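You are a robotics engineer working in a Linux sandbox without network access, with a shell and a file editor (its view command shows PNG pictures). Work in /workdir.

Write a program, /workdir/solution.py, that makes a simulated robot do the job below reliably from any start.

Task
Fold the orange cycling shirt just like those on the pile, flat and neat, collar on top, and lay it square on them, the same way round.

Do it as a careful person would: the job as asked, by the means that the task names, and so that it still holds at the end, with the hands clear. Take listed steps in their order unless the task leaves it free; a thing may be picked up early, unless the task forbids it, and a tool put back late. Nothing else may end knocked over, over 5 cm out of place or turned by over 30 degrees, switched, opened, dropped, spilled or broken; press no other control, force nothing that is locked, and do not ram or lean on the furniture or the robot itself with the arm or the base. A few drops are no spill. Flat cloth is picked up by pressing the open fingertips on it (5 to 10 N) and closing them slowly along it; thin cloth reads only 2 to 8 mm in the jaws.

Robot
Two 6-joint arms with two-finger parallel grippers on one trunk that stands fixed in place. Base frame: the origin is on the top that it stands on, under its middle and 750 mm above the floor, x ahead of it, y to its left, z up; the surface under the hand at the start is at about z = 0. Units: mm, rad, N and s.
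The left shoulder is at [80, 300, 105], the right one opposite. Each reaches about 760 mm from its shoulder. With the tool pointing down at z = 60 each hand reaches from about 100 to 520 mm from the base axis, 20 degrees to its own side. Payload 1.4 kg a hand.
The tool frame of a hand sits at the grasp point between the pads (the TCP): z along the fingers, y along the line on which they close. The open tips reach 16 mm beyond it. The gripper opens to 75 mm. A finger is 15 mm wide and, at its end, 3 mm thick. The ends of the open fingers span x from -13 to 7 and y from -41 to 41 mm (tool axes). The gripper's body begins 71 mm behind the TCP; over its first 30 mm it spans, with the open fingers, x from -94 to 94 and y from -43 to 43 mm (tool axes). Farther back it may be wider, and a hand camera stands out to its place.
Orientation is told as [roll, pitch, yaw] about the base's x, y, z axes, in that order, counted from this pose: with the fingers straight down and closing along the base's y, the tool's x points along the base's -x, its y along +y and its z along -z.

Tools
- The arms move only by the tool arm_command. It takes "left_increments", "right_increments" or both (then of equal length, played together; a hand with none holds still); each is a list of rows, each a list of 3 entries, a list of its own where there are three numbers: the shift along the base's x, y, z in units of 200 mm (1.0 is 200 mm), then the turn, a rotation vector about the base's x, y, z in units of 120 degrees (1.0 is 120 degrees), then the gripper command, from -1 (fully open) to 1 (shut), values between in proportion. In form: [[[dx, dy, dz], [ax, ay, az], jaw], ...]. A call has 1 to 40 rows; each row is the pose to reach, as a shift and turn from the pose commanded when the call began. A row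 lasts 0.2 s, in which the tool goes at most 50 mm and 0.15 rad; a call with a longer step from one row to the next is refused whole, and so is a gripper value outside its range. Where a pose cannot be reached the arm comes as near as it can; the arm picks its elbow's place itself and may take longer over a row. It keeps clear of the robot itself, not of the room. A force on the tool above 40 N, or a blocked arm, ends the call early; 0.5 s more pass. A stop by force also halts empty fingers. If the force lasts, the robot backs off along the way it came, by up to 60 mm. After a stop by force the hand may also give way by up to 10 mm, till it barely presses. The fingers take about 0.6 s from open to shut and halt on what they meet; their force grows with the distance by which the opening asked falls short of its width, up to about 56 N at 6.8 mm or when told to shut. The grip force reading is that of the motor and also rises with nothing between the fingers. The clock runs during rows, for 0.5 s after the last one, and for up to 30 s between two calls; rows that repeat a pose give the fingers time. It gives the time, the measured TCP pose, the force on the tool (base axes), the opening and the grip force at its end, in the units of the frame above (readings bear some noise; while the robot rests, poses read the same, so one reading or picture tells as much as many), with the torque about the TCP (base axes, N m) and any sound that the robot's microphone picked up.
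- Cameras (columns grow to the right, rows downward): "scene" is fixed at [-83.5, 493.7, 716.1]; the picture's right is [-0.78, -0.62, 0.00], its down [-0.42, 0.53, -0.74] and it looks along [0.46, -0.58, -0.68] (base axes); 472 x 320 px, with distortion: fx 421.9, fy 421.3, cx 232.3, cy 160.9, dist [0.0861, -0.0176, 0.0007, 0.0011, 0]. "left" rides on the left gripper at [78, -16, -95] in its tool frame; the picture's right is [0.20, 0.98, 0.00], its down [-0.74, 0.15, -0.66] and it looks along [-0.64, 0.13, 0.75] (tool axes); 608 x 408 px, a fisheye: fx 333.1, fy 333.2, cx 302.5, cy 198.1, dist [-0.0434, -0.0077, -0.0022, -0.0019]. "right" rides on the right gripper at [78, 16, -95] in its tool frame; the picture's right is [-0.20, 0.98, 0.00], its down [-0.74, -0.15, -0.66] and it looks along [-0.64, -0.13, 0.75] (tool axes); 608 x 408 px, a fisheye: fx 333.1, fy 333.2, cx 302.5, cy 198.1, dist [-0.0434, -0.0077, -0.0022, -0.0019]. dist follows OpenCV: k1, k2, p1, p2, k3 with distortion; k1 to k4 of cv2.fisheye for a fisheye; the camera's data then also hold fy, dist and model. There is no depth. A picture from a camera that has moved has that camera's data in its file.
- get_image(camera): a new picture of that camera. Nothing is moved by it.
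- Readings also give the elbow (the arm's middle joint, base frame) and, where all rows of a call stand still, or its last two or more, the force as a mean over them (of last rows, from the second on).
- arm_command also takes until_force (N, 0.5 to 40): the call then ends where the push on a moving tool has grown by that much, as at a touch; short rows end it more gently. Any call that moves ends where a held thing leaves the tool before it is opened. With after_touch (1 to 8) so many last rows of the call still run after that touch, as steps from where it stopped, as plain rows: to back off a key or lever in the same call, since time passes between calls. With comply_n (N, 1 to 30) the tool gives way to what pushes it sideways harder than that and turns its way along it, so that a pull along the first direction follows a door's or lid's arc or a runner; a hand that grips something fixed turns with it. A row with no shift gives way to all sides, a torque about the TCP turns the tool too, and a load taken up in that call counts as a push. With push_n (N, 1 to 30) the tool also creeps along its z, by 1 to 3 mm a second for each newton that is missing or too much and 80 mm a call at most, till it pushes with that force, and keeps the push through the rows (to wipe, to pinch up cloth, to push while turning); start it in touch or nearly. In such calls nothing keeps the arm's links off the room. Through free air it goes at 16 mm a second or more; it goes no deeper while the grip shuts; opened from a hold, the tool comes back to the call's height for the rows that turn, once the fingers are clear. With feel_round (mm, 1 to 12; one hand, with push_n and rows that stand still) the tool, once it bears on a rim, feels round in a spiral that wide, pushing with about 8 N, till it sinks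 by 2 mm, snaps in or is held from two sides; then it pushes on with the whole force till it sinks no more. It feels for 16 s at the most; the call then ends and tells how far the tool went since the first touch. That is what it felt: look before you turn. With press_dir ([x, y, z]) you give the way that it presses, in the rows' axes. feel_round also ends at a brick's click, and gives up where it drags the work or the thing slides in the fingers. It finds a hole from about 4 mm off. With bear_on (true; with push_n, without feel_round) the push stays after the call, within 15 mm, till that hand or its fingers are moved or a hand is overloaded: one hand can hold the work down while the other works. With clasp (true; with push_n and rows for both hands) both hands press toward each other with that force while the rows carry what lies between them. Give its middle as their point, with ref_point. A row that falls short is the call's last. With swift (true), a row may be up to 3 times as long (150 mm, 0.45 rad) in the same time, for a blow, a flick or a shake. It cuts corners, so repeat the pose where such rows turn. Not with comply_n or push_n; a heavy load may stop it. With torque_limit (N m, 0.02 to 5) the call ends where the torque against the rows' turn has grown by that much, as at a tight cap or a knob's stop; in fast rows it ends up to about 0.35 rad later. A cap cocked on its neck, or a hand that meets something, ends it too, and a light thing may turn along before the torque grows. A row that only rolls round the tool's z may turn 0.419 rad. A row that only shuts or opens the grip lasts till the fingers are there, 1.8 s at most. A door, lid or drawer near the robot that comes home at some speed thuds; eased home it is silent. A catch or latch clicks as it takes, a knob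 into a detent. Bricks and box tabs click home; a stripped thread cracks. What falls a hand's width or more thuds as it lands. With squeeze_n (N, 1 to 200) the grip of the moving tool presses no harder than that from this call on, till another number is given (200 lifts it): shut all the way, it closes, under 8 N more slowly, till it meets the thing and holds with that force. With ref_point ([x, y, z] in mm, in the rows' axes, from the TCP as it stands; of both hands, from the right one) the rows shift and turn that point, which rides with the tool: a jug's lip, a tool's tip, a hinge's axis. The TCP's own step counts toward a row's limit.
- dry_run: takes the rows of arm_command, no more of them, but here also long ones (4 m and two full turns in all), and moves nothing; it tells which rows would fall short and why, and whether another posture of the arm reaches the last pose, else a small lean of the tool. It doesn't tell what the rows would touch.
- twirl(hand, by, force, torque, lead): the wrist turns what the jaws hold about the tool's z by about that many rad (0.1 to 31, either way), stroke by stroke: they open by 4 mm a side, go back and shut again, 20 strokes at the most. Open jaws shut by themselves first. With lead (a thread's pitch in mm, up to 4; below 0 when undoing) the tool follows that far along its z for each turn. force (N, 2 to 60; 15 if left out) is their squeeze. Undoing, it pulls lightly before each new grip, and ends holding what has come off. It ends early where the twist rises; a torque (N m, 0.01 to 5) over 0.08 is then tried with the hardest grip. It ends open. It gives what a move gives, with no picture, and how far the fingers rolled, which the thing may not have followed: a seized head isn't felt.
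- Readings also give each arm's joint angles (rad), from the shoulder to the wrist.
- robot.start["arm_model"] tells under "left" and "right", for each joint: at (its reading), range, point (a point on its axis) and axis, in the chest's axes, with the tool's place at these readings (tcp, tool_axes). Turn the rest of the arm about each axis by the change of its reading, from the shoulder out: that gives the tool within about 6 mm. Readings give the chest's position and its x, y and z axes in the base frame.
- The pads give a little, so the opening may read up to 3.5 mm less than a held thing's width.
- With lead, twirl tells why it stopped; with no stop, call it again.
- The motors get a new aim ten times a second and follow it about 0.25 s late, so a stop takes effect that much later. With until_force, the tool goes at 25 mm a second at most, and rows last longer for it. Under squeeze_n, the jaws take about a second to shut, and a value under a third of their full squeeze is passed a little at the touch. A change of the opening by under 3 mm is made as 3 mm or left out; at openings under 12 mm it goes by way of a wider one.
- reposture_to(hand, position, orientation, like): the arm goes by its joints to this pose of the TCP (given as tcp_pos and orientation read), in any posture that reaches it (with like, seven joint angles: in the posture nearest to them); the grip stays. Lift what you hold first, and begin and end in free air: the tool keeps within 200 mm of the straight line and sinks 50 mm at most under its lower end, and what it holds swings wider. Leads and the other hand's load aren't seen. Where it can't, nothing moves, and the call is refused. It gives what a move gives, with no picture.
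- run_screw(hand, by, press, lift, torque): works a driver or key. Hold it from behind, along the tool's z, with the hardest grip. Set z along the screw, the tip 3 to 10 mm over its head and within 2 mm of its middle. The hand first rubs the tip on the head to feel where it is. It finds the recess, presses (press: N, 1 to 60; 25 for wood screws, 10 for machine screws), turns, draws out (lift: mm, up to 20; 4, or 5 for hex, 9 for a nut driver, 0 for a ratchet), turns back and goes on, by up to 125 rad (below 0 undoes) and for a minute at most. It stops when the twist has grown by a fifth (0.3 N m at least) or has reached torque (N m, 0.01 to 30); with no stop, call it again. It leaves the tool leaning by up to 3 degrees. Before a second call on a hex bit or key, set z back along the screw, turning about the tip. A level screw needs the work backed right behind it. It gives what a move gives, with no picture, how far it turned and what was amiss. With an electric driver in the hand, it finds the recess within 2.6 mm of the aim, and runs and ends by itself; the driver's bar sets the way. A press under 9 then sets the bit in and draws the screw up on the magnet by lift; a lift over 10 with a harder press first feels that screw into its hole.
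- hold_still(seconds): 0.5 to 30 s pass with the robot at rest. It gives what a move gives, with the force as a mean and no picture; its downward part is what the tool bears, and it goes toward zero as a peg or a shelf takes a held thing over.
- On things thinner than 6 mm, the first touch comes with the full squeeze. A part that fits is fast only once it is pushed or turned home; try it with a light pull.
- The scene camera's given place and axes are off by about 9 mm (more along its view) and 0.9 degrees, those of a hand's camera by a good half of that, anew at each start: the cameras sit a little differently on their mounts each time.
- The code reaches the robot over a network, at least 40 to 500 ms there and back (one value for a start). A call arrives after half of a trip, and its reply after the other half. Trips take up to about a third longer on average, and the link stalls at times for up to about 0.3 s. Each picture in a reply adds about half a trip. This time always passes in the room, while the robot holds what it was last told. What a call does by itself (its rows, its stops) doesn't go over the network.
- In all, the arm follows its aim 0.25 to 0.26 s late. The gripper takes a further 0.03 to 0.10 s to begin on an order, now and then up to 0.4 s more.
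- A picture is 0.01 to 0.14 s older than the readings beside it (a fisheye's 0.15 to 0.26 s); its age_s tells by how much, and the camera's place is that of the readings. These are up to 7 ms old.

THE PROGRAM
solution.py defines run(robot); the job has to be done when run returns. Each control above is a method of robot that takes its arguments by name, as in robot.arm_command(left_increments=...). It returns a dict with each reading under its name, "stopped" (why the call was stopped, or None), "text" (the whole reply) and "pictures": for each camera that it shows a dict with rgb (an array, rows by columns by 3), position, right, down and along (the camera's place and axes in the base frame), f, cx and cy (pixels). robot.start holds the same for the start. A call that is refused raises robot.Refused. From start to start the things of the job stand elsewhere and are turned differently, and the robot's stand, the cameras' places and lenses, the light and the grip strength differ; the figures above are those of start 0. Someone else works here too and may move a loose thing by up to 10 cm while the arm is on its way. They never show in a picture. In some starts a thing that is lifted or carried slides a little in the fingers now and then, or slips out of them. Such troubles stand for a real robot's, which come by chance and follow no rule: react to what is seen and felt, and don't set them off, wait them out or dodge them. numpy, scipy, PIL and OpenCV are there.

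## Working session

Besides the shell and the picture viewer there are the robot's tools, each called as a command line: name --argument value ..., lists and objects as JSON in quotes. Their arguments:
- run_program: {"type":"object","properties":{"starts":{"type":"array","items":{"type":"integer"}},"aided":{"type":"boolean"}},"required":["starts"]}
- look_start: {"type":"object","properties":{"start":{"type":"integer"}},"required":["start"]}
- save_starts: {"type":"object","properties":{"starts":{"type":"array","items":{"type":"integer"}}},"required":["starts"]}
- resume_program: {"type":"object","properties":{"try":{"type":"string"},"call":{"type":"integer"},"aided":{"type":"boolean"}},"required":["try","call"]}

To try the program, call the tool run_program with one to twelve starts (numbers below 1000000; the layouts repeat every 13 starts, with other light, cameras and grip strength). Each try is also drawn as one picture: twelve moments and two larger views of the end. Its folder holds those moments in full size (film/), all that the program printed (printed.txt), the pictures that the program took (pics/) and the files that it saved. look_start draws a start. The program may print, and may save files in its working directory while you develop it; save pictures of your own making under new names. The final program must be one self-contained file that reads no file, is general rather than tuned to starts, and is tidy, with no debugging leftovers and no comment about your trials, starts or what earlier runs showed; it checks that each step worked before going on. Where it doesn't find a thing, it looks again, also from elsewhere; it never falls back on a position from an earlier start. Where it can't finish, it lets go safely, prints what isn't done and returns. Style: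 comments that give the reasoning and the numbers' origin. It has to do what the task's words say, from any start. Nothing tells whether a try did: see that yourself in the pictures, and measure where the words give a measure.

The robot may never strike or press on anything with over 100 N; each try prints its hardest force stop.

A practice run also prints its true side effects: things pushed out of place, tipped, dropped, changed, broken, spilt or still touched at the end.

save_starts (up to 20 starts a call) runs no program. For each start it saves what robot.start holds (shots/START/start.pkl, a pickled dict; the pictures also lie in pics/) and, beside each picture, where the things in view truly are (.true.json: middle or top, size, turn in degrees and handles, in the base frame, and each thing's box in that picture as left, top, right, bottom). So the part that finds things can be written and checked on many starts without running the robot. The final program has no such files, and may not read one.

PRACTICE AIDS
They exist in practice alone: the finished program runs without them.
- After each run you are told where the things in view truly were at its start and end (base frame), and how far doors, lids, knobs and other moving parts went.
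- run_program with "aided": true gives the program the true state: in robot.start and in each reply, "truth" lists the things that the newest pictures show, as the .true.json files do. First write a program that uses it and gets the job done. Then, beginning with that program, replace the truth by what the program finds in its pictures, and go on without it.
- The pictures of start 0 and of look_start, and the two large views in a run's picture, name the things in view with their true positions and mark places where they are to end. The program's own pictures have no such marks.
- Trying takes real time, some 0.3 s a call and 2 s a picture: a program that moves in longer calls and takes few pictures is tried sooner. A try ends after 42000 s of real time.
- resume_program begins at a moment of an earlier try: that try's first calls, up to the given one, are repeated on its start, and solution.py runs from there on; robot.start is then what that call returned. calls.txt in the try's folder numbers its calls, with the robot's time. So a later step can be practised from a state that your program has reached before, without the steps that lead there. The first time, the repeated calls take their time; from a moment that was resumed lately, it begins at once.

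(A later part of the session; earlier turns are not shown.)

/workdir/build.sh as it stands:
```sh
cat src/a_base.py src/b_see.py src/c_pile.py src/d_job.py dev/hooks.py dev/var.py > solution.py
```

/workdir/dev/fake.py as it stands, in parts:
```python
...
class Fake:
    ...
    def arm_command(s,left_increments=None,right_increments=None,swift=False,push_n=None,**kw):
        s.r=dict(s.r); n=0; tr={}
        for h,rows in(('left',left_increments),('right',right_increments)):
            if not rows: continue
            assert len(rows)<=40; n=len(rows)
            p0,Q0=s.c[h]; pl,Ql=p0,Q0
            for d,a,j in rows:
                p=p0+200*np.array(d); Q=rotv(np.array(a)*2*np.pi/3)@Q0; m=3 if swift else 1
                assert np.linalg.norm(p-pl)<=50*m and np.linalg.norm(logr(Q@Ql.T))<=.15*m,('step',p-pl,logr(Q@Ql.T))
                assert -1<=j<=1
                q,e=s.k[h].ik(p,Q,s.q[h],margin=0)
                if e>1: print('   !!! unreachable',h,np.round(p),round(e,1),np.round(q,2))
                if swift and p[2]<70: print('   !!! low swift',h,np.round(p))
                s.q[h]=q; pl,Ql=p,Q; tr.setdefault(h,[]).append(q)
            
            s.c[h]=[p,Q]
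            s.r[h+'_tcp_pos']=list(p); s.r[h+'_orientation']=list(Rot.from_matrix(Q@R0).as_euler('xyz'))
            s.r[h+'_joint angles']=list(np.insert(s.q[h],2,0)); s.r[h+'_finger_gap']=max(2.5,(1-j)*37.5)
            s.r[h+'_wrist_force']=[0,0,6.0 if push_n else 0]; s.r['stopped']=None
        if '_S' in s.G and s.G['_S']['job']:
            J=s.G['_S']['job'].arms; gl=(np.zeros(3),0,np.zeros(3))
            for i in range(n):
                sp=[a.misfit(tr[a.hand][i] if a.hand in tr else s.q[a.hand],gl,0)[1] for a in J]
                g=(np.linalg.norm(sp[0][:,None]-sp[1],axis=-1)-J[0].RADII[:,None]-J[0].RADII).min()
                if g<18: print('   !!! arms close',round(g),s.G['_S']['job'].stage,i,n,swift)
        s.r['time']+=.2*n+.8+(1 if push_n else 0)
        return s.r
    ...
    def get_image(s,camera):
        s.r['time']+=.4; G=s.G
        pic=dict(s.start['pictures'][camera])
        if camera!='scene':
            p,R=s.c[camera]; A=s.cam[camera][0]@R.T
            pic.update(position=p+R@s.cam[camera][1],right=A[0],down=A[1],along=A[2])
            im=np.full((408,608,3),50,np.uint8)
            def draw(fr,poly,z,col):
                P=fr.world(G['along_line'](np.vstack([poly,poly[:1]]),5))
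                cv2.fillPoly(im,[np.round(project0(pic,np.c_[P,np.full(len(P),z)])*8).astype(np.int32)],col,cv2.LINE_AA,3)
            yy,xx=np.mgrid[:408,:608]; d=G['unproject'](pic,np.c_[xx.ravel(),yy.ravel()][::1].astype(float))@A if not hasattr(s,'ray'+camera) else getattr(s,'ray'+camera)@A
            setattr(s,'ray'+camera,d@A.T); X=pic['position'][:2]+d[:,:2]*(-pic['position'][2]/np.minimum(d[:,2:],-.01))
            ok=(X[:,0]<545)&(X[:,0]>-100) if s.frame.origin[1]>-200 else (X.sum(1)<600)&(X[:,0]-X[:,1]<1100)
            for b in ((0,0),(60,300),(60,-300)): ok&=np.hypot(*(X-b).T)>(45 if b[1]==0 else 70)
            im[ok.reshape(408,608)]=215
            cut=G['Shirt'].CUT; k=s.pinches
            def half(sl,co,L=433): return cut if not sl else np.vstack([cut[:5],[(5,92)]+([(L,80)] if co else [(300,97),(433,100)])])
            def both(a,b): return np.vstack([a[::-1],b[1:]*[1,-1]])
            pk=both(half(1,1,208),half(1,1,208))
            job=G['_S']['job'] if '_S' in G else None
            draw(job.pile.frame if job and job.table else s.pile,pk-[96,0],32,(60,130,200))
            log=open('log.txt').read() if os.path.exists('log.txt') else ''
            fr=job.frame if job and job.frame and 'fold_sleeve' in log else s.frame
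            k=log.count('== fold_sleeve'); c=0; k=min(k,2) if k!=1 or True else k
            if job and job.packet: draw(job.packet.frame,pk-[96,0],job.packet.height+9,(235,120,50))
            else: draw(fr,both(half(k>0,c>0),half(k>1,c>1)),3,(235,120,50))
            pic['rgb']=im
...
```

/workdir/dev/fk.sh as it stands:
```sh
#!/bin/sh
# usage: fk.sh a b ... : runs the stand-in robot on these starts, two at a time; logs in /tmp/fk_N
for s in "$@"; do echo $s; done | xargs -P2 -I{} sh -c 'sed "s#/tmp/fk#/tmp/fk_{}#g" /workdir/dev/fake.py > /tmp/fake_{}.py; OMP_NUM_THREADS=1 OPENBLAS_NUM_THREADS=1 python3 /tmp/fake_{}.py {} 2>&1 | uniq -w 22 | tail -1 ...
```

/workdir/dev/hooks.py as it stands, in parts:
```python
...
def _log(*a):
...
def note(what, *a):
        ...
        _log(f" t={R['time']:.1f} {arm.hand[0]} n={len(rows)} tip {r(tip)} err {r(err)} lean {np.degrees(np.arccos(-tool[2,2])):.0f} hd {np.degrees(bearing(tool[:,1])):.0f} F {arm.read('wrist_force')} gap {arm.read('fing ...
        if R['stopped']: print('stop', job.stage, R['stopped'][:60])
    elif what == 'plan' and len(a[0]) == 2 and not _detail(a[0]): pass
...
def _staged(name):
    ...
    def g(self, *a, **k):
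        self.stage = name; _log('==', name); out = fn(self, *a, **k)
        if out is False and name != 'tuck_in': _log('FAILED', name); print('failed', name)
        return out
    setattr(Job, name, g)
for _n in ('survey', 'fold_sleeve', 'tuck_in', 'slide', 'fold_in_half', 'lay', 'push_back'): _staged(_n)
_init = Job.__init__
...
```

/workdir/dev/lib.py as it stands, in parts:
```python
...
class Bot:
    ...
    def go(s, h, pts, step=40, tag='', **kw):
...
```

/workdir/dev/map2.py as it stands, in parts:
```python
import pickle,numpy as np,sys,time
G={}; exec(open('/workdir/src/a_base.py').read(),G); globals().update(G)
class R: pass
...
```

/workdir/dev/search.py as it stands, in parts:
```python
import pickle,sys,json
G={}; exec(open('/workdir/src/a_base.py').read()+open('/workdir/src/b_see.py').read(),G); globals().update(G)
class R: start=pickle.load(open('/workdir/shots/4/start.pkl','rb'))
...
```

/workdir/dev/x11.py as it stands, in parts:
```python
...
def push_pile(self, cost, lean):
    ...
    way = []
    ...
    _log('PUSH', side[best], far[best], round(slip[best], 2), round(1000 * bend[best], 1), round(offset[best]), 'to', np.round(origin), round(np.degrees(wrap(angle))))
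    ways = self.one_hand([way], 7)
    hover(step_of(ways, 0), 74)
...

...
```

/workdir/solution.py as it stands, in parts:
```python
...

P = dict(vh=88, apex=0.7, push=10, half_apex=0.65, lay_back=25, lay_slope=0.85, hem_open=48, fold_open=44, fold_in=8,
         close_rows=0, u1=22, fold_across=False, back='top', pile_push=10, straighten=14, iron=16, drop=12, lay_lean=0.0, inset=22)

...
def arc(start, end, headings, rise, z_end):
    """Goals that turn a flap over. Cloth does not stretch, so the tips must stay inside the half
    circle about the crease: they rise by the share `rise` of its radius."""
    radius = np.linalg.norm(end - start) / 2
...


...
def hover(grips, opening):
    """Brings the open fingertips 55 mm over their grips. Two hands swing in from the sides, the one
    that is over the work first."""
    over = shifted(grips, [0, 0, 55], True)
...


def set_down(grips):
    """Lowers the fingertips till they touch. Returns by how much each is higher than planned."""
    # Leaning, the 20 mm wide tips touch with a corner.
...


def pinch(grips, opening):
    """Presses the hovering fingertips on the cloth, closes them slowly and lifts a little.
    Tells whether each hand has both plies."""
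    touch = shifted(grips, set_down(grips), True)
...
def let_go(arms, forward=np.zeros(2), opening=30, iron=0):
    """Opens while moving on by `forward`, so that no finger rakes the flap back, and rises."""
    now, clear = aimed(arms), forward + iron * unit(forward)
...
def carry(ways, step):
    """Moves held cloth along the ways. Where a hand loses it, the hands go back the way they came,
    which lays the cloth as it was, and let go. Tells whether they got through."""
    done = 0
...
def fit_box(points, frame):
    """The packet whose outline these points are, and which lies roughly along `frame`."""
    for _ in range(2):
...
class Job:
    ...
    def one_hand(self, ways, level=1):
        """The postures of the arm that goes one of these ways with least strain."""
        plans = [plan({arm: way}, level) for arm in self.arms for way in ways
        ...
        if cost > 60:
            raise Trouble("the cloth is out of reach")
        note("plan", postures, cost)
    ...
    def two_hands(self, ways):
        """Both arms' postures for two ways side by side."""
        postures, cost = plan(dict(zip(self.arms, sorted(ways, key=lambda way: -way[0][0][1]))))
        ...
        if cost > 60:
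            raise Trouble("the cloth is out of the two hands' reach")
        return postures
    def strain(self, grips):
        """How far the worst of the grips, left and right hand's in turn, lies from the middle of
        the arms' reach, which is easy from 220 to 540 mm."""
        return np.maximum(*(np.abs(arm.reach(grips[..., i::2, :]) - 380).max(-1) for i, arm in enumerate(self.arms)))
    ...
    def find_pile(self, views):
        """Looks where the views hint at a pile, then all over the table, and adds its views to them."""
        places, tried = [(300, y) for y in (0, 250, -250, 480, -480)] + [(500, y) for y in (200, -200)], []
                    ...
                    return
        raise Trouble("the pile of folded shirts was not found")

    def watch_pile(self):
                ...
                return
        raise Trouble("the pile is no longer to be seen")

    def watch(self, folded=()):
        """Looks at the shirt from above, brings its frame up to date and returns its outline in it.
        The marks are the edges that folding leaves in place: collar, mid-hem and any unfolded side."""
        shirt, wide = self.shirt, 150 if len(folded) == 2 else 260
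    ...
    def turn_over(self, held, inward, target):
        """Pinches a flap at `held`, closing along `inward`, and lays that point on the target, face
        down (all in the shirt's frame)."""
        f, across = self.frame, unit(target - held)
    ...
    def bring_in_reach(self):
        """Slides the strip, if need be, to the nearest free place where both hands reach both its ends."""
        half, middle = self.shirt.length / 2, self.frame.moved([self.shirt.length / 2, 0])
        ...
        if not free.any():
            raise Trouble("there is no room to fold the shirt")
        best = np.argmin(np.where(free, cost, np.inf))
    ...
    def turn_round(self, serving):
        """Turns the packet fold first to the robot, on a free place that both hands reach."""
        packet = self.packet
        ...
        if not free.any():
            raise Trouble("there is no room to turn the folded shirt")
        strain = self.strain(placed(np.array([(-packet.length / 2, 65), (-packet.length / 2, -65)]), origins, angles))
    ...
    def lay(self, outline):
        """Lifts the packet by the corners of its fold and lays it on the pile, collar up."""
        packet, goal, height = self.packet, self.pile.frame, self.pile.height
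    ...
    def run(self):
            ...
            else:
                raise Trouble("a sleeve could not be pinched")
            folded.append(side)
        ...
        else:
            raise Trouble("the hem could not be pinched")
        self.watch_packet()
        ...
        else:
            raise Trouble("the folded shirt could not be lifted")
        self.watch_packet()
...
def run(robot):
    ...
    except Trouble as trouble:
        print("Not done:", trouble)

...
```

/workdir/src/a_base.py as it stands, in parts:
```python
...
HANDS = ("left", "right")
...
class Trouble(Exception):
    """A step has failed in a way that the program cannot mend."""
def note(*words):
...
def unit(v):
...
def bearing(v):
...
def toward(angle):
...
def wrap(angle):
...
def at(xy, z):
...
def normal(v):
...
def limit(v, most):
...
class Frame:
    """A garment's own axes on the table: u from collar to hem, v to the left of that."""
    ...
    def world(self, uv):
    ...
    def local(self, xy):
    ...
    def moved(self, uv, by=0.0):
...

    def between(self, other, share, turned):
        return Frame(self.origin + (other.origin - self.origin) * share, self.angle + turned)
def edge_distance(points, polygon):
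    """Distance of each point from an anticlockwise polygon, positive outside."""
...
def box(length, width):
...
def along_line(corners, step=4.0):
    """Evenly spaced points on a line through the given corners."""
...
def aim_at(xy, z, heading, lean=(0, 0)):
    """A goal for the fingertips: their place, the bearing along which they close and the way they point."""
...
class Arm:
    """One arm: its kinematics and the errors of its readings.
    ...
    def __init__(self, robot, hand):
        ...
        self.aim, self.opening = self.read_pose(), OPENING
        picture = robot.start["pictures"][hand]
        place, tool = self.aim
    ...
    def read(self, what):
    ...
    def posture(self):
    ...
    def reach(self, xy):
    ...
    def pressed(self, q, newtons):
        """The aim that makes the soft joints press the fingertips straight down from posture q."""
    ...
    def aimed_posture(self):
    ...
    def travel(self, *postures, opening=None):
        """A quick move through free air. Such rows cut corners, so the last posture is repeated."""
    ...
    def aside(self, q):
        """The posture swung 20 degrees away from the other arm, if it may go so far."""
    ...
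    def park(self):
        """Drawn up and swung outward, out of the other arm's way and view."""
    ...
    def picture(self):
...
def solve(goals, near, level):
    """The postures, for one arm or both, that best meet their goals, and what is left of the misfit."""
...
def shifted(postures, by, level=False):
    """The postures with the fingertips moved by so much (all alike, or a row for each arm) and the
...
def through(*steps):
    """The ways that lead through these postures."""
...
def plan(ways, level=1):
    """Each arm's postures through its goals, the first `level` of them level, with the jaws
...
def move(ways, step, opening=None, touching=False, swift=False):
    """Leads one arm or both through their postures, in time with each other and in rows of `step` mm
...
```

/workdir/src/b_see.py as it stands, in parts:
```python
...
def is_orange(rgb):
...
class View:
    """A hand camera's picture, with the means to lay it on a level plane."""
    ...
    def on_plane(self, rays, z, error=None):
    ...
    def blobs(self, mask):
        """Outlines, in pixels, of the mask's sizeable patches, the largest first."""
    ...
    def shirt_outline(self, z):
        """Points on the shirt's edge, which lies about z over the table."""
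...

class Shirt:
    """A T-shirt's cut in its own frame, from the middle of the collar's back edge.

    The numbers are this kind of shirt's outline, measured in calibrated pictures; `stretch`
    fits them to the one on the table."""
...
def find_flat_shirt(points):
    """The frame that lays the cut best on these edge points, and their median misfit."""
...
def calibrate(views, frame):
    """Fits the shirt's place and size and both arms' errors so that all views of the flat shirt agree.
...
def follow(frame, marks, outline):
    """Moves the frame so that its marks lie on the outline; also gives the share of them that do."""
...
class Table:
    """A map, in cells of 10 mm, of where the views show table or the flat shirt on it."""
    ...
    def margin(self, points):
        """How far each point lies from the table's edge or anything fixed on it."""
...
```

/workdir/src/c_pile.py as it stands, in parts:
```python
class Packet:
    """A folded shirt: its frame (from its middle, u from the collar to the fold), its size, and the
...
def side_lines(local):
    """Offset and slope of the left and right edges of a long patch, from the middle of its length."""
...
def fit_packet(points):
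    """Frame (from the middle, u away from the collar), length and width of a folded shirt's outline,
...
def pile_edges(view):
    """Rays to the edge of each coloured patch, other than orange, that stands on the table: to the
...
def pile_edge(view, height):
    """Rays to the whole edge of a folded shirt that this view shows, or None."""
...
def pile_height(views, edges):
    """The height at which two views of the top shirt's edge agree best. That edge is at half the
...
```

```bash
cd /workdir; cat > src/d_job.py <<'E'


# ---------------------------------------------------------------- handling cloth

P = dict(vh=80, wide=12, apex=0.7, push=10, half_apex=0.65, lay_back=15, lay_slope=0.85, hem_open=44, fold_open=44, fold_in=8,
         close_rows=12, u1=36, iron=16, drop=12, inset=26, hem_first=None, plough=0.45, hem_half=84, hem_dir=90, one_hand=False,
         tilt=0.13, plough_z=6)

RING = np.array([toward(a) for a in np.arange(0, 6.2, 0.5)])
ONE_PLY = 1.55      # mm; a doubled ply reads 1.3 in the jaws, the shirt's two plies 2.4 or more


def arc(start, end, headings, rise, z_end):
    """Goals that turn a flap over. Cloth does not stretch, so the tips must stay inside the half
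    circle about the crease: they rise by the share `rise` of its radius."""
    radius = np.linalg.norm(end - start) / 2
    return [aim_at(start + (end - start) * f, 10 + (z_end - 10) * f + (rise * radius - 10) * np.sin(np.pi * f)**0.8,
                   headings[0] + (headings[1] - headings[0]) * f) for f in (0.12, 0.3, 0.5, 0.7, 0.88, 1.0)]


def mirror(point, a, b):
    d = unit(np.subtract(b, a))
    return 2 * (a + d * ((np.asarray(point) - a) @ d)) - point


def part(ways, first, last=None):
    return {arm: postures[first:last] for arm, postures in ways.items()}


def step_of(ways, i):
    return {arm: way[i] for arm, way in ways.items()}


def pressing(postures, newtons):
    return {arm: arm.pressed(q, newtons) for arm, q in postures.items()}


def hover(grips, opening):
    """Brings the open fingertips 55 mm over their grips. Two hands swing in from the sides, the one
    that is over the work first."""
    over = shifted(grips, [0, 0, 55], True)
    high = shifted(over, [0, 0, 55])
    for i, arm in enumerate(sorted(grips, key=lambda arm: -arm.tip()[0][2])):
        arm.travel(*[arm.aside(high[arm])] * i, high[arm], opening=opening)
    if move(through(over), 40, opening):
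        raise Trouble("a hand could not get down to the table")
    note("hover", *grips)


def set_down(grips):
    """Lowers the fingertips till they touch. Returns by how much each is higher than planned."""
    # Leaning, the 20 mm wide tips touch with a corner.
    depths = [[0, 0, 10 * abs(arm.tip(q)[1][2, 0]) - 4] for arm, q in grips.items()]
    move(through(shifted(grips, depths, True)), 16, touching=True)
    return [[0, 0, arm.tip()[0][2] - arm.tip(q)[0][2]] for arm, q in grips.items()]


def pinch(grips, opening):
    """Presses the hovering fingertips on the cloth, closes them slowly and lifts a little.
    Tells whether each hand has both plies."""
    touch = shifted(grips, set_down(grips), True)
    if P['close_rows']:
        n = P['close_rows']
        rows = through(*(pressing(touch, P['push'] + 0.6 * (-1)**i) for i in range(n + 3)))
        move(rows, 16, [opening] * 2 + list(np.linspace(opening, 0, n + 1)[1:]) + [0], touching=True)
    else:
        move(through(*[pressing(touch, P['push'])] * 9), 16, [opening] + list(np.linspace(opening, 0, 8)), touching=True)
    note("shut", *grips)
    move(through(shifted(grips, [0, 0, 24], True)), 14, 0)
    note("pinched", *grips)
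    return holding(grips, ONE_PLY)


def holding(arms, least=0.5):
    return all(arm.read("finger_gap") > least for arm in arms)


def aimed(arms):
    return {arm: arm.aimed_posture() for arm in arms}


def rise(arms):
    """Up to 120 mm at least, from where a quick move clears the pile; two hands also draw apart."""
    now = aimed(arms)
    tips = np.array([arm.tip(q)[0] for arm, q in now.items()])
    up = np.outer(np.maximum(45, 120 - tips[:, 2]), [0, 0, 1])
    move(through(shifted(now, up / 2), shifted(now, up + (tips - tips.mean(0)) * [0.4, 0.4, 0])), 35)


def let_go(arms, forward=np.zeros(2), opening=30, iron=0):
    """Opens while moving on by `forward`, so that no finger rakes the flap back, and rises."""
    now, clear = aimed(arms), forward + iron * unit(forward)
    steps = [shifted(now, by) for by in (at(forward / 2, 0), at(forward, 0), at(clear, 0), at(clear, 14))]
    move(through(*steps), 15, [opening / 2] + [opening] * 3)
    rise(arms)


def carry(ways, step):
    """Moves held cloth along the ways. Where a hand loses it, the hands go back the way they came,
    which lays the cloth as it was, and let go. Tells whether they got through."""
    done = 0
    for _ in range(3):
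        stopped = move(part(ways, done), step, 0)
        if not stopped and holding(ways):
            return True
        arm = next(iter(ways))
        done = max(1, int(np.argmin([np.linalg.norm(arm.tip(q)[0] - arm.tip()[0]) for q in ways[arm]])))
        note("stopped", stopped, done)
        if not holding(ways):
            break
    if any(holding([arm]) for arm in ways):
        move({arm: way[done::-1] for arm, way in ways.items()}, step, 0)
    let_go(ways)
    return False


def displacement(arm, expected, z):
    """How far the cloth's edges near a hovering hand lie from the expected ones, as its own camera
    sees them, or None if they are not there at all."""
    seen = arm.picture().edges_near(arm.tip()[0][:2], 120, z)[::3]
    if len(seen) < 12:
        note("inplace", arm.hand, len(seen))
        return None
    tree = cKDTree(expected)
    # The small second term keeps the shift along a straight edge, which cannot be seen, at zero.
    fit = least_squares(lambda d: np.r_[tree.query(seen - d + 100)[0], 0.3 * (d - 100)], [100.0, 100.0], loss="cauchy", f_scale=4, diff_step=0.01)
    note("inplace", arm.hand, len(seen), fit.x - 100, float(np.median(fit.fun[:-2])))
    return fit.x - 100 if np.median(fit.fun[:-2]) < 5 and np.linalg.norm(fit.x - 100) < 28 else None


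def fit_box(points, frame):
    """The packet whose outline these points are, and which lies roughly along `frame`."""
    for _ in range(2):
        left, right = side_lines(frame.local(points))
        frame = frame.moved([0, (left[1] + right[1]) / 2], np.arctan((left[0] + right[0]) / 2))
    u = frame.local(points)[:, 0]
    near, far = np.percentile(u, [1, 92])
    left, right = side_lines(frame.local(points) - [(near + far) / 2, 0])
    return Packet(frame.moved([(near + far) / 2, 0]), far - near, left[1] - right[1])


def placed(shape, origins, angles):
    """The shape's points for each of these origins and angles; a shape for each will do too."""
    c, s = np.cos(angles)[:, None], np.sin(angles)[:, None]
    return origins[:, None] + np.stack([c * shape[..., 0] - s * shape[..., 1], s * shape[..., 0] + c * shape[..., 1]], -1)


def candidates(xs, ys, degrees):
    x, y, a = (g.ravel() for g in np.meshgrid(xs, ys, np.radians(degrees)))
    return np.c_[x, y], a


def rim(length, width):
    corners = box(length, width)
    return along_line(np.vstack([corners, corners[:1]]), 45)


def pushed(pile, origins, angles, pushes, share=1.0, gap=0.0):
    """Where the pile and the fingertips are after a share of these pushes (bearing in the pile's frame,
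    length, curvature). The fingers slip along its side, so it only goes ahead and in curves, like a cart."""
    way, far, bend = pushes.T
    by = share * far * bend
    chord = share * far * np.sinc(by / 2 / np.pi)
    origins = placed(np.c_[chord, 0 * chord][:, None], origins, angles + way + by / 2)[:, 0]
    # Friction resists a curve with the force times 6000 mm^2 (between the values for a slab that bears
    # evenly and at its corners) times the curvature; the fingertips stand that far off the middle.
    depth = np.where(np.abs(np.cos(way)) > 0.5, pile.length, pile.width) / 2 + 10 + gap
    return origins, angles + by, placed(np.c_[-depth, -6000 * bend][:, None], origins, angles + way + by)[:, 0]


class Job:
    def __init__(self, robot):
        self.robot = robot
        self.arms = [Arm(robot, hand) for hand in HANDS]
        self.last = self.frame = self.shirt = self.pile = self.table = self.outline = self.packet = None
        self.doubted = False

    # ------------------------------------------------------------ choosing arms

    def alone(self, arm):
        for other in self.arms:
            if other is not arm:
                other.park()
        self.last = arm
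        return arm

    def one_hand(self, ways, level=1):
        """The postures of the arm that goes one of these ways with least strain."""
        plans = [plan({arm: way}, level) for arm in self.arms for way in ways
                 if max(arm.reach(goal[0][:2]) for goal in way) < 700]
        postures, cost = min(plans, key=lambda p: p[1] - 3 * (self.last in p[0]), default=(None, np.inf))
        if cost > 60:
            raise Trouble("the cloth is out of reach")
        note("plan", postures, cost)
        self.alone(*postures)
        return postures

    def two_hands(self, ways):
        """Both arms' postures for two ways side by side."""
        postures, cost = plan(dict(zip(self.arms, sorted(ways, key=lambda way: -way[0][0][1]))))
        note("plan", postures, cost)
        if cost > 75:
            raise Trouble("the cloth is out of the two hands' reach")
        return postures

    def strain(self, grips):
        """How far the worst of the grips, left and right hand's in turn, lies from the middle of
        the arms' reach, which is easy from 220 to 580 mm."""
        return np.maximum(*(np.abs(arm.reach(grips[..., i::2, :]) - 400).max(-1) for i, arm in enumerate(self.arms)))

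    # ------------------------------------------------------------ looking

    def look(self, region, side=0):
        arm = min(self.arms, key=lambda arm: arm.reach(region.mean(0)) - 120 * (arm is self.last))
        return self.alone(arm).look(region, side)

    def survey(self):
        views = [View(self.robot.start["pictures"][arm.hand], arm) for arm in self.arms]
        seen = np.vstack([view.shirt_outline(2.5) for view in views])
        middle = np.clip(np.median(seen, axis=0), [330, -260], [430, 260]) if len(seen) else np.array([350.0, 0])
        views.append(self.look(middle + 250 * RING))
        near = self.last
        frame, misfit = find_flat_shirt(views[-1].shirt_outline(2.5))
        outline = frame.world(along_line(Shirt().outline, 60))
        for arm in sorted(self.arms, key=lambda a: a is not near):
            self.alone(arm)
            if arm is not near:
                views.append(arm.look(outline))
            first = np.sign(arm.posture()[5])
            # One view from low down, with the wrist as it is when it pinches.
            middle = frame.world([200, 0]) - arm.base
            out = np.clip((np.linalg.norm(middle) - 420) / 400, 0, 0.6)
            arm.travel(np.array([-arm.side * bearing(middle), 0.1 + out, 1.5 - out, 1.43, np.pi / 2, 0]))
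            views.append(arm.picture())
            views.append(arm.look(outline, -first))
        self.frame, self.shirt, misfit = calibrate(views, frame)
        note("calibrated", self, misfit)
        self.find_pile(views)
        self.table = Table(views, self.pile)
        note("table", self)

    def find_pile(self, views):
        """Looks where the views hint at a pile, then all over the table, and adds its views to them."""
        places, tried = [(300, y) for y in (0, 250, -250, 480, -480)] + [(500, y) for y in (200, -200)], []
        for _ in range(10):
            hints = [np.median(view.on_plane(rays, 30), axis=0) for view in views[::-1] if view.shut
                     for rays, _ in pile_edges(view) if len(rays) > 100]
            fresh = [np.array(p, float) for p in hints + places if p[0] > 120 and min(arm.reach(p) for arm in self.arms) < 560
                     and all(np.linalg.norm(p - old) > 60 for old in tried)]
            if not fresh:
                break
            tried.append(fresh[0])
            views.append(self.look(fresh[0] + 190 * RING))
            rays = pile_edge(views[-1], 30)
            if rays is not None:
                middle = fit_packet(views[-1].on_plane(rays, 30))[0].origin
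                views.append(self.last.look(middle + 170 * RING, -np.sign(self.last.posture()[5])))
                other = pile_edge(views[-1], 30)
                if other is not None:
                    # Two views give the height only to 12 mm or so, but a shirt adds 21 mm to it.
                    height = 21.0 * np.clip(np.round(pile_height(views[-2:], (rays, other)) / 21), 2, 5)
                    height = 42.0
                    self.pile = Packet(*fit_packet(views[-1].on_plane(other, height - 10))[:3], height)
                    note("pile", self)
                    return
        raise Trouble("the pile of folded shirts was not found")

    def watch_pile(self):
        for radius in (170, 280):
            view = self.look(self.pile.frame.origin + radius * RING)
            rays = pile_edge(view, self.pile.height - 10)
            if rays is not None:
                self.pile.frame = fit_packet(view.on_plane(rays, self.pile.height - 10))[0]
                note("pile", self)
                return
        raise Trouble("the pile is no longer to be seen")

    def watch(self, folded=()):
        """Looks at the shirt from above, brings its frame up to date and returns its outline in it.
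        The marks are the edges that folding leaves in place: collar, mid-hem and any unfolded side."""
        shirt, wide = self.shirt, 150 if len(folded) == 2 else 260
        view = self.look(self.frame.world([(u, v) for u in (-30, 120, 280, shirt.length + 20) for v in (-wide, 0, wide)]))
        self.outline = view.shirt_outline(4)
        marks = [along_line(np.vstack([shirt.half[3::-1], shirt.half[1:4] * [1, -1]]), 3),
                 along_line([(shirt.length, -60), (shirt.length, 60)], 6)]
        marks += [along_line(shirt.half[4:] * [1, side], 25) for side in (1, -1) if side not in folded]
        self.frame, share = follow(self.frame, np.vstack(marks), self.outline)
        note("watch", self, view, share)
        return self.frame.local(self.outline)

    def watch_packet(self):
        packet = self.packet
        view = self.look(packet.frame.origin + 180 * RING)
        self.outline = view.shirt_outline(packet.height + 9)
        self.packet = fit_box(self.outline, packet.frame)
        self.packet.height = packet.height
        note("packet", self, view)
        return self.packet.frame.local(self.outline)

    # ------------------------------------------------------------ folding

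    def take(self, ways, opening, expected, z=4):
        """Pinches the cloth at the start of the ways, or else leaves it and says so. Each hand first
        makes up for what its camera and its readings show it to be off."""
        grips = step_of(ways, 0)
        hover(grips, opening)
        shifts = [displacement(arm, expected, z) for arm in grips]
        # Someone may have moved the cloth. If a fresh look has just confirmed its place, that counts.
        self.doubted = any(shift is None for shift in shifts) and not self.doubted
        if self.doubted:
            rise(ways)
            return False
        shifts = [(0 if shift is None else shift) + limit((arm.tip(q)[0] - arm.tip()[0])[:2], 10)
                  for shift, (arm, q) in zip(shifts, grips.items())]
        shifts = np.array([at(shift, 0) for shift in shifts])
        grips = shifted(grips, shifts, True)
        for i, share in ((1, 1), (2, 0.5)):
            for arm, q in shifted(step_of(ways, i), share * shifts).items():
                ways[arm][i] = q
        move(through(shifted(grips, [0, 0, 32], True)), 30)
        if not pinch(grips, opening):
            move(through(shifted(grips, [0, 0, 12])), 14)
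            let_go(ways, opening=opening)
            return False
        return True

    def turn_over(self, held, inward, target, forward=15):
        """Pinches a flap at `held`, closing along `inward`, and lays that point on the target, face
        down (all in the shirt's frame)."""
        f, across = self.frame, unit(target - held)
        outward = 2 * across * (inward @ across) - inward
        heading = f.angle + bearing(inward)
        way = arc(f.world(held), f.world(target), (heading, heading + wrap(bearing(outward) - bearing(inward))), P['apex'], 14)
        ways = self.one_hand([[aim_at(f.world(held), 2, heading)] + way])
        if not (self.take(ways, 30, f.world(along_line(self.shirt.outline, 1))) and carry(part(ways, 1), 25)):
            return False
        note("laid", *ways)
        let_go(ways, forward * outward @ f.axes)
        return True

    def fold_hem(self, side, attempt):
        up, inside, swing = P['hem_first']
        held = (self.shirt.corner - [up, inside]) * [1, side]
        return self.turn_over(held, toward(-side * (np.pi / 2 + swing)), np.array([held[0], side * (2 * P['hem_half'] - abs(held[1]) + 22)]), 25)

    def fold_sleeve(self, side, attempt):
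        cuff = self.shirt.cuff * [1, side]
        inward = -side * normal(unit(cuff[1] - cuff[0]))
        crease = np.array([(0, side * (self.pile.width / 2 + P['wide'])), (self.shirt.length, side * P['vh'])])
        held = cuff.mean(0) + 20 * inward + (0, 0, 14, -14)[attempt] * unit(cuff[1] - cuff[0])
        return self.turn_over(held, inward, mirror(held, *(crease - 12 * inward * [[1], [0.3]])))

    def plough(self, side):
        """Runs the shut fingers along the crease to the hem, leaning over the strip, so that they turn
        in whatever of the flap still stands up or hangs out."""
        f, chest, length = self.frame, self.pile.width / 2 + 4, self.shirt.length
        stations = [(170, chest + 28), (220, chest + 8), (290, (chest + P['hem_half']) / 2 + 3), (length - 60, P['hem_half']), (length + 30, P['hem_half'] - 4)]
        ways = self.one_hand([[aim_at(f.world([u, side * v]), P['plough_z'], f.angle + np.pi / 2, [0.3, side * P['plough']] @ f.axes)
                               for u, v in stations]], 0)
        (arm, way), = ways.items()
        high = shifted({arm: way[0]}, [0, 0, 100])
        arm.travel(high[arm], opening=0)
        move(through(shifted({arm: way[0]}, [0, 0, 30])), 40)
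        move(ways, 16, touching=True)
        note("laid", arm)
        rise(ways)

    def sticking_out(self, outline, side):
        """How far the flap on this side stands out of the strip, which should be as wide as the pile."""
        far = (side * outline[outline[:, 0] > 250, 1]).max() - self.pile.width / 2
        note("edge", side, float(far))
        return far

    def slide(self, start, goal, z, swings=(0,)):
        """Slides the cloth under the frame `start` to `goal` with two fingertips pressed on it."""
        shares, ways = np.linspace(0, 1, 7), []
        for swing in wrap(goal.angle - start.angle) + np.array(swings):
            frames = [start.between(goal, min(1, (1.5 if abs(swing) > 2 else 1) * s), swing * s) for s in shares]
            if abs(swing) < 3.9:
                for first in (0, np.pi / 4, np.pi / 2, -np.pi / 4) if len(swings) > 1 else (0,):
                    ways.append([aim_at(f.origin, z, f.angle + first) for f in frames])
        ways = self.one_hand(ways, 9)
        (arm, way), = ways.items()
        hover({arm: way[0]}, 74)
        higher = set_down({arm: way[0]})
        steps = [shifted({arm: q}, higher, True) for q in way]
        move(through(*(pressing(step, P['push']) for step in steps[:1] + steps)), 16, touching=True)
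        note("laid", arm)
        # The soft wrist trails its aim; making up for that at the end brings the load to its goal.
        tip, tool = arm.tip()
        wanted, wanted_tool = arm.tip(steps[-1][arm])
        heading = 2 * bearing(wanted_tool[:, 1]) - bearing(tool[:, 1])
        beyond = solve({arm: (wanted + at(limit((wanted - tip)[:2], 25), 0), heading, wanted_tool[:, 2])}, steps[-1], True)[0]
        move(through(pressing(beyond, P['push'])), 10, touching=True)
        here = {arm: arm.posture()}
        move(through(pressing(here, P['push'] / 2), shifted(here, [0, 0, 25])), 20)
        rise(ways)

    def bring_in_reach(self):
        """Slides the strip, if need be, to the nearest free place where both hands reach both its ends."""
        half, middle = self.shirt.length / 2, self.frame.moved([self.shirt.length / 2, 0])
        grips = np.array([(half - 15, 70), (half - 15, -70), (36 - half, 64), (36 - half, -64)])
        if P['one_hand'] or self.strain(middle.world(grips)) < P.get('bear', 277):
            return False
        origins, angles = candidates(np.arange(280, 480, 10), np.arange(-300, 301, 10), np.arange(-55, 56, 5))
        points = placed(rim(2 * half + 30, 200), origins, angles)
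        free = self.table.margin(points).min(1) > 10
        free[free] = edge_distance(points[free].reshape(-1, 2), self.pile.corners()).reshape(free.sum(), -1).min(1) > 40
        strain = self.strain(placed(grips, origins, angles))
        cost = np.maximum(strain, 235) + 0.25 * np.linalg.norm(origins - middle.origin, axis=1) + 100 * np.abs(wrap(angles - middle.angle))
        if not free.any():
            raise Trouble("there is no room to fold the shirt")
        best = np.argmin(np.where(free, cost, np.inf))
        goal = Frame(origins[best], angles[best])
        note("goal", goal.origin, float(np.degrees(goal.angle)), float(strain[best]))
        self.slide(middle, goal, 4)
        self.frame = goal.moved([-half, 0])
        return True

    def fold_in_half(self, outline):
        f, length = self.frame, self.shirt.length
        chest = side_lines(outline[outline[:, 0] < 260])
        hem = outline[outline[:, 0] > length - 90]
        corners = [hem[np.argmax(hem @ [1, side])] for side in (1, -1)]
        across = unit(corners[0] - corners[1])
        back = normal(across)
        last = hem[(hem - corners[0]) @ back < 35]
        edges = [(last @ (side * across)).max() for side in (1, -1)]
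        half = min(sum(edges) / 2 - 19, 70)
        middle = np.polyval(np.mean(chest, axis=0), P['u1'])
        note("strip", *chest, *corners, half)
        ways = []
        for arm, side, corner, edge in zip(self.arms, (1, -1), corners, edges):
            corner = corner + side * across * (edge - corner @ (side * across))
            held = f.world(corner + 15 * back - side * across * 15)
            # Far out the tool has to lean outward, and the tips are level only if they close across that.
            heading = f.angle + bearing(across) + side * np.radians(P['hem_dir'] - 90)
            if arm.reach(held) > 530:
                heading = bearing(held - arm.base) + np.pi / 2
            way = arc(held, f.world([P['u1'], middle + side * half]), [heading] * 2, P['half_apex'], 26)
            ways.append([aim_at(held, 2, heading)] + way)
        opening = P['hem_open']
        if P['one_hand']:
            held, heading, opening = f.world(np.mean(corners, axis=0) + 18 * back), f.angle + bearing(across), P['one_hand']
            ways = self.one_hand([[aim_at(held, 2, heading)] + arc(held, f.world([P['u1'], middle]), [heading, f.angle + np.pi / 2], P['half_apex'], 26)])
        else:
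            ways = self.two_hands(ways)
        if not (self.take(ways, opening, self.outline) and carry(part(ways, 1), 24)):
            return False
        note("laid", *ways)
        let_go(ways, -10 * f.axes[0], 24)
        self.packet = Packet(f.moved([100, middle]), 0, 0)
        return True

    # ------------------------------------------------------------ stacking

    def lay_strain(self, origins, angles):
        """`strain` over the pile, from where the shirt begins to touch it to where the hands let go."""
        half = self.pile.length / 2
        return self.strain(placed(np.array([(u, v) for u in (half - 14, -half - 20) for v in (62, -62)]), origins, angles))

    def push_pile(self, cost):
        """Pushes the pile by its lowest shirt's edge: the first of the best one or two pushes toward
        a place that `cost` finds good."""
        pile, f = self.pile, self.pile.frame
        kinds = np.array(list(itertools.product(np.arange(4) * np.pi / 2, np.arange(20, 340, 20), np.arange(-4, 4.1, 1) / 1000)))

        def outcomes(origins, angles, pushes):
            fine = np.ones(len(pushes), bool)
            for share, gap in ((0, 30), (0.5, 0), (1, 0)):
                ends, turns, tips = pushed(pile, origins, angles, pushes, share, gap)
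                fine &= np.abs(np.min([arm.reach(tips) for arm in self.arms], axis=0) - 375) < 165
                fine &= self.table.margin(placed(box(pile.length, pile.width), ends, turns)).min(1) > 10 * (share > 0) - 10
                if not self.packet.height:
                    for points, room in ((ends, pile.width / 2 + 30), (tips, 70)):
                        fine &= np.linalg.norm(points - self.packet.frame.origin, axis=1) > room + self.packet.length / 2
            return ends, turns, np.where(fine, 0.05 * pushes[:, 1] + 1500 * np.abs(pushes[:, 2]), np.inf)

        ends, turns, effort = outcomes(f.origin[None], np.full(len(kinds), f.angle), kinds)
        total = effort + cost(ends, turns)
        for i in np.flatnonzero(np.isfinite(effort)):
            then = outcomes(ends[i][None], np.full(len(kinds), turns[i]), kinds)
            total[i] = min(total[i], effort[i] + 20 + (then[2] + cost(*then[:2])).min())
        best = np.argmin(total)
        if not total[best] < cost(f.origin[None], np.array([f.angle]))[0]:
            return False
        way = []
        for share, gap in [(0, 30)] + [(s, 0) for s in np.linspace(0, 1, 6)]:
            _, (angle,), (tip,) = pushed(pile, f.origin[None], np.array([f.angle]), kinds[[best]], share, gap)
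            ahead = toward(angle + kinds[best, 0])
            way.append(aim_at(tip, 8, bearing(ahead) + np.pi / 2, 0.4 * ahead))
        note("goal", kinds[best] * [2 / np.pi, 1, 1000], ends[best], float(np.degrees(wrap(turns[best]))), float(total[best]))
        ways = self.one_hand([way], 7)
        hover(shifted(step_of(ways, 0), [0, 0, 20]), 74)
        move(ways, 14, touching=True)
        move(through(shifted(step_of(ways, -1), at(-25 * ahead, 0))), 20)
        rise(ways)
        pile.frame = Frame(ends[best], turns[best])
        return True

    def draw_pile_near(self):
        """Brings the pile within both hands' reach, if it is not."""
        for _ in range(4):
            f = self.pile.frame
            if self.lay_strain(f.origin[None], np.array([f.angle]))[0] < 235:
                return
            if not self.push_pile(lambda origins, angles: 2 * np.maximum(self.lay_strain(origins, angles) - 210, 0)):
                return
            self.watch_pile()

    def put_pile_back(self, home):
        """Pushes the pile home, following it by the shirt on top."""
        def away(origins, angles):
            return np.linalg.norm(origins - home.origin, axis=1) + 90 * np.abs(wrap(angles - home.angle))

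        under = self.packet.frame.seen(self.pile.frame)
        for _ in range(4):
            f = self.pile.frame
            if away(f.origin[None], np.array([f.angle]))[0] < 28 or not self.push_pile(away):
                return
            self.packet.frame = self.pile.frame
            self.watch_packet()
            self.pile.frame = self.packet.frame.moved(*under)
            note("final", self, self.last.picture())

    def turn_round(self):
        """Turns the packet fold first to the robot, on a free place that both hands reach."""
        packet = self.packet
        radius = np.hypot(packet.length, packet.width) / 2
        origins, angles = candidates(np.arange(300, 420, 10), np.arange(-260, 261, 10), np.arange(-30, 31, 5))
        free = (self.table.margin(origins) > radius) & (edge_distance(origins, self.pile.corners()) > radius + 15)
        if not free.any():
            raise Trouble("there is no room to turn the folded shirt")
        strain = self.strain(placed(np.array([(-packet.length / 2, 65), (-packet.length / 2, -65)]), origins, angles))
        cost = strain + 0.3 * np.linalg.norm(origins - packet.frame.origin, axis=1) + 100 * np.abs(wrap(angles - self.pile.frame.angle))
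        best = np.argmin(np.where(free, cost, np.inf))
        goal = Frame(origins[best], angles[best] + np.pi)
        note("goal", goal.origin, float(np.degrees(goal.angle)), float(strain[best]))
        self.slide(packet.frame, goal, 6, (0, 2 * np.pi, -2 * np.pi))
        packet.frame = goal

    def lay(self, outline):
        """Lifts the packet by the corners of its fold and lays it on the pile, collar up."""
        packet, goal, height = self.packet, self.pile.frame, self.pile.height
        near_fold = outline[outline[:, 0] > packet.length / 2 - 50, 1]
        f = packet.frame.moved([0, (near_fold.max() + near_fold.min()) / 2])
        outline = f.local(self.outline)
        half, hang = max(np.ptp(near_fold) / 2 - P['inset'], 58), packet.length - 10
        facing = np.sign(np.cos(f.angle - goal.angle))
        swing = wrap(goal.angle - f.angle + (facing < 0) * np.pi)
        end, top = self.pile.length / 2 - 18, height + hang + 18
        first = goal.moved([end - hang - P['lay_back'], 0])
        ways = []
        for side in (1, -1):
            fold = outline[(np.abs(outline[:, 1] - side * half) < 10) & (outline[:, 0] > 0), 0].max()
            held = f.moved([fold - P['fold_in'], 0])
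            heading, inward = f.angle, -0.25 * side
            way = [aim_at(held.world([0, side * half]), packet.height + 2, heading, [-P['tilt'], inward] @ f.axes)]
            way += [aim_at(held.world([-0.2 * hang * s * s, side * half]), packet.height + 20 + (top - packet.height - 20) * s, heading, inward * f.axes[1])
                    for s in (0.15, 0.45, 0.75, 1)]
            for s in (0.33, 0.67, 1):
                between = held.moved([-0.2 * hang, 0]).between(first, s, swing * s)
                way.append(aim_at(between.world([0, side * half]), top, heading + swing * s, inward * between.axes[1]))
            for s in (0.15, 0.35, 0.55, 0.75, 0.9, 1):
                z = height + P['drop'] + hang * (P['lay_slope'] * (1 - s) + (1 - P['lay_slope']) * np.sqrt(1 - s * s))
                way.append(aim_at(goal.world([end - (hang + P['lay_back']) * (1 - s), facing * side * half]), z, heading + swing,
                                  facing * inward * goal.axes[1]))
            ways.append(way)
        ways = self.two_hands(ways)
        if not self.take(ways, P['fold_open'], self.outline, packet.height + 9):
            return False
        for span, step in (((1, 5), 24), ((5, 8), 20), ((8, 11), 16), ((11, None), 15)):
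            if not carry(part(ways, *span), step):
                return False
            note("apex", *ways)
        let_go(ways, 16 * goal.axes[0], 34, P['iron'])
        self.packet = Packet(goal, packet.length, packet.width, height)
        return True

    def run(self):
        self.survey()
        folded = []
        for side in (1, -1):
            for attempt in range(4 * bool(P['hem_first'])):
                self.watch(folded)
                if self.fold_hem(side, attempt):
                    break
            for attempt in range(4):
                self.watch(folded)
                if self.fold_sleeve(side, attempt):
                    break
            else:
                raise Trouble("a sleeve could not be pinched")
            folded.append(side)
            if P['plough']:
                self.watch(folded)
                self.plough(side)
        outline = self.watch(folded)
        for side in (1, -1):
            if self.sticking_out(outline, side) > 30:
                P['plough'] = 0.7
                self.plough(side)
                outline = self.watch(folded)
        if self.bring_in_reach():
            outline = self.watch(folded)
        for attempt in range(4):
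            if self.fold_in_half(outline):
                break
            outline = self.watch(folded)
        else:
            raise Trouble("the hem could not be pinched")
        self.watch_packet()
        self.watch_pile()
        home = self.pile.frame
        self.draw_pile_near()
        self.turn_round()
        for attempt in range(4):
            if self.lay(self.watch_packet()):
                break
        else:
            raise Trouble("the folded shirt could not be lifted")
        self.watch_packet()
        note("final", self, self.last.picture())
        self.put_pile_back(home)
        for arm in self.arms:
            arm.park()


def run(robot):
    job = Job(robot)
    try:
        job.run()
    except Trouble as trouble:
        print("Not done:", trouble)
E
python3 - <<'E'
p='/workdir/src/a_base.py'; s=open(p).read()
s=s.replace('''    def between(self, other''','''    def seen(self, other):
        """The shift and turn that lead from this frame to the other."""
        return self.local(other.origin), wrap(other.angle - self.angle)

    def between(self, other''')
open(p,'w').write(s)
p='/workdir/src/b_see.py'; s=open(p).read()
s=s.replace('''

class Shirt:''','''
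    def edges_near(self, xy, radius, z):
        """Points near xy where orange cloth borders on the table; the fingers may part it into patches."""
        edges = [self.edge(outline) for outline in self.blobs(is_orange(self.rgb))[:6]]
        points = self.on_plane(np.vstack([np.zeros((0, 3))] + [rays[table] for rays, _, table in edges]), z)
        return points[np.linalg.norm(points - xy, axis=1) < radius]


class Shirt:''',1)
open(p,'w').write(s)
p='/workdir/dev/hooks.py'; s=open(p).read()
s=s.replace("('survey', 'fold_sleeve', 'tuck_in', 'slide', 'fold_in_half', 'lay', 'push_back')","('survey', 'fold_hem', 'fold_sleeve', 'plough', 'slide', 'fold_in_half', 'lay', 'push_pile')")
s=s.replace("if R['stopped']: print('stop', job.stage, R['stopped'][:60])","if R['stopped'] and 'held thing' not in R['stopped']: print('stop', job.stage, R['stopped'][15:70])")
s=s.replace("_log('FAILED', name); print('failed', name)","_log('FAILED', name)")
open(p,'w').write(s)
E
cat > dev/var.py <<'E'
SNAP=dict(fold_in_half=('hover',),lay=('pinched',)); SCENE=('lay',)
VARIANTS={0:{},1:dict(plough=.2,vh=65,hem_dir=0),2:dict(hem_first=(70,7,0),plough=0,vh=88),3:dict(plough=.8,vh=65,hem_half=78,one_hand=56),
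7:dict(hem_first=(14,14,.7),plough=0,vh=88,hem_dir=45),8:dict(hem_first=(45,18,0),plough=0,vh=88,hem_half=80,one_hand=56),9:dict(plough=.45,plough_z=11,vh=50,hem_dir=0,tilt=0),
4:{},5:dict(hem_first=(70,7,0),plough=0,vh=88,tilt=0),6:dict(plough=.8,vh=65),10:dict(vh=60,hem_half=78,one_hand=44),12:dict(plough=.2,vh=60,bear=240,close_rows=0)}
E
sh build.sh; sed -i "s/k=log.count('== fold_sleeve')/k=log.count('GAP fold_sleeve')/" dev/fake.py; sh dev/fk.sh 1 3 6 10
```

```text
                 ~~~~~~~~~~~~~~~~~~^~~~~~~~~~~~~~~~
TypeError: can't multiply sequence by non-int of type 'numpy.bool'

start 1 sim 1 cpu 0.3 

                 ~~~~~~~~~~~~~~~~~~^~~~~~~~~~~~~~~~
TypeError: can't multiply sequence by non-int of type 'numpy.bool'

start 3 sim 1 cpu 0.3 

                 ~~~~~~~~~~~~~~~~~~^~~~~~~~~~~~~~~~
TypeError: can't multiply sequence by non-int of type 'numpy.bool'

start 6 sim 1 cpu 0.3 

                 ~~~~~~~~~~~~~~~~~~^~~~~~~~~~~~~~~~
TypeError: can't multiply sequence by non-int of type 'numpy.bool'

start 10 sim 1 cpu 0.3 
```

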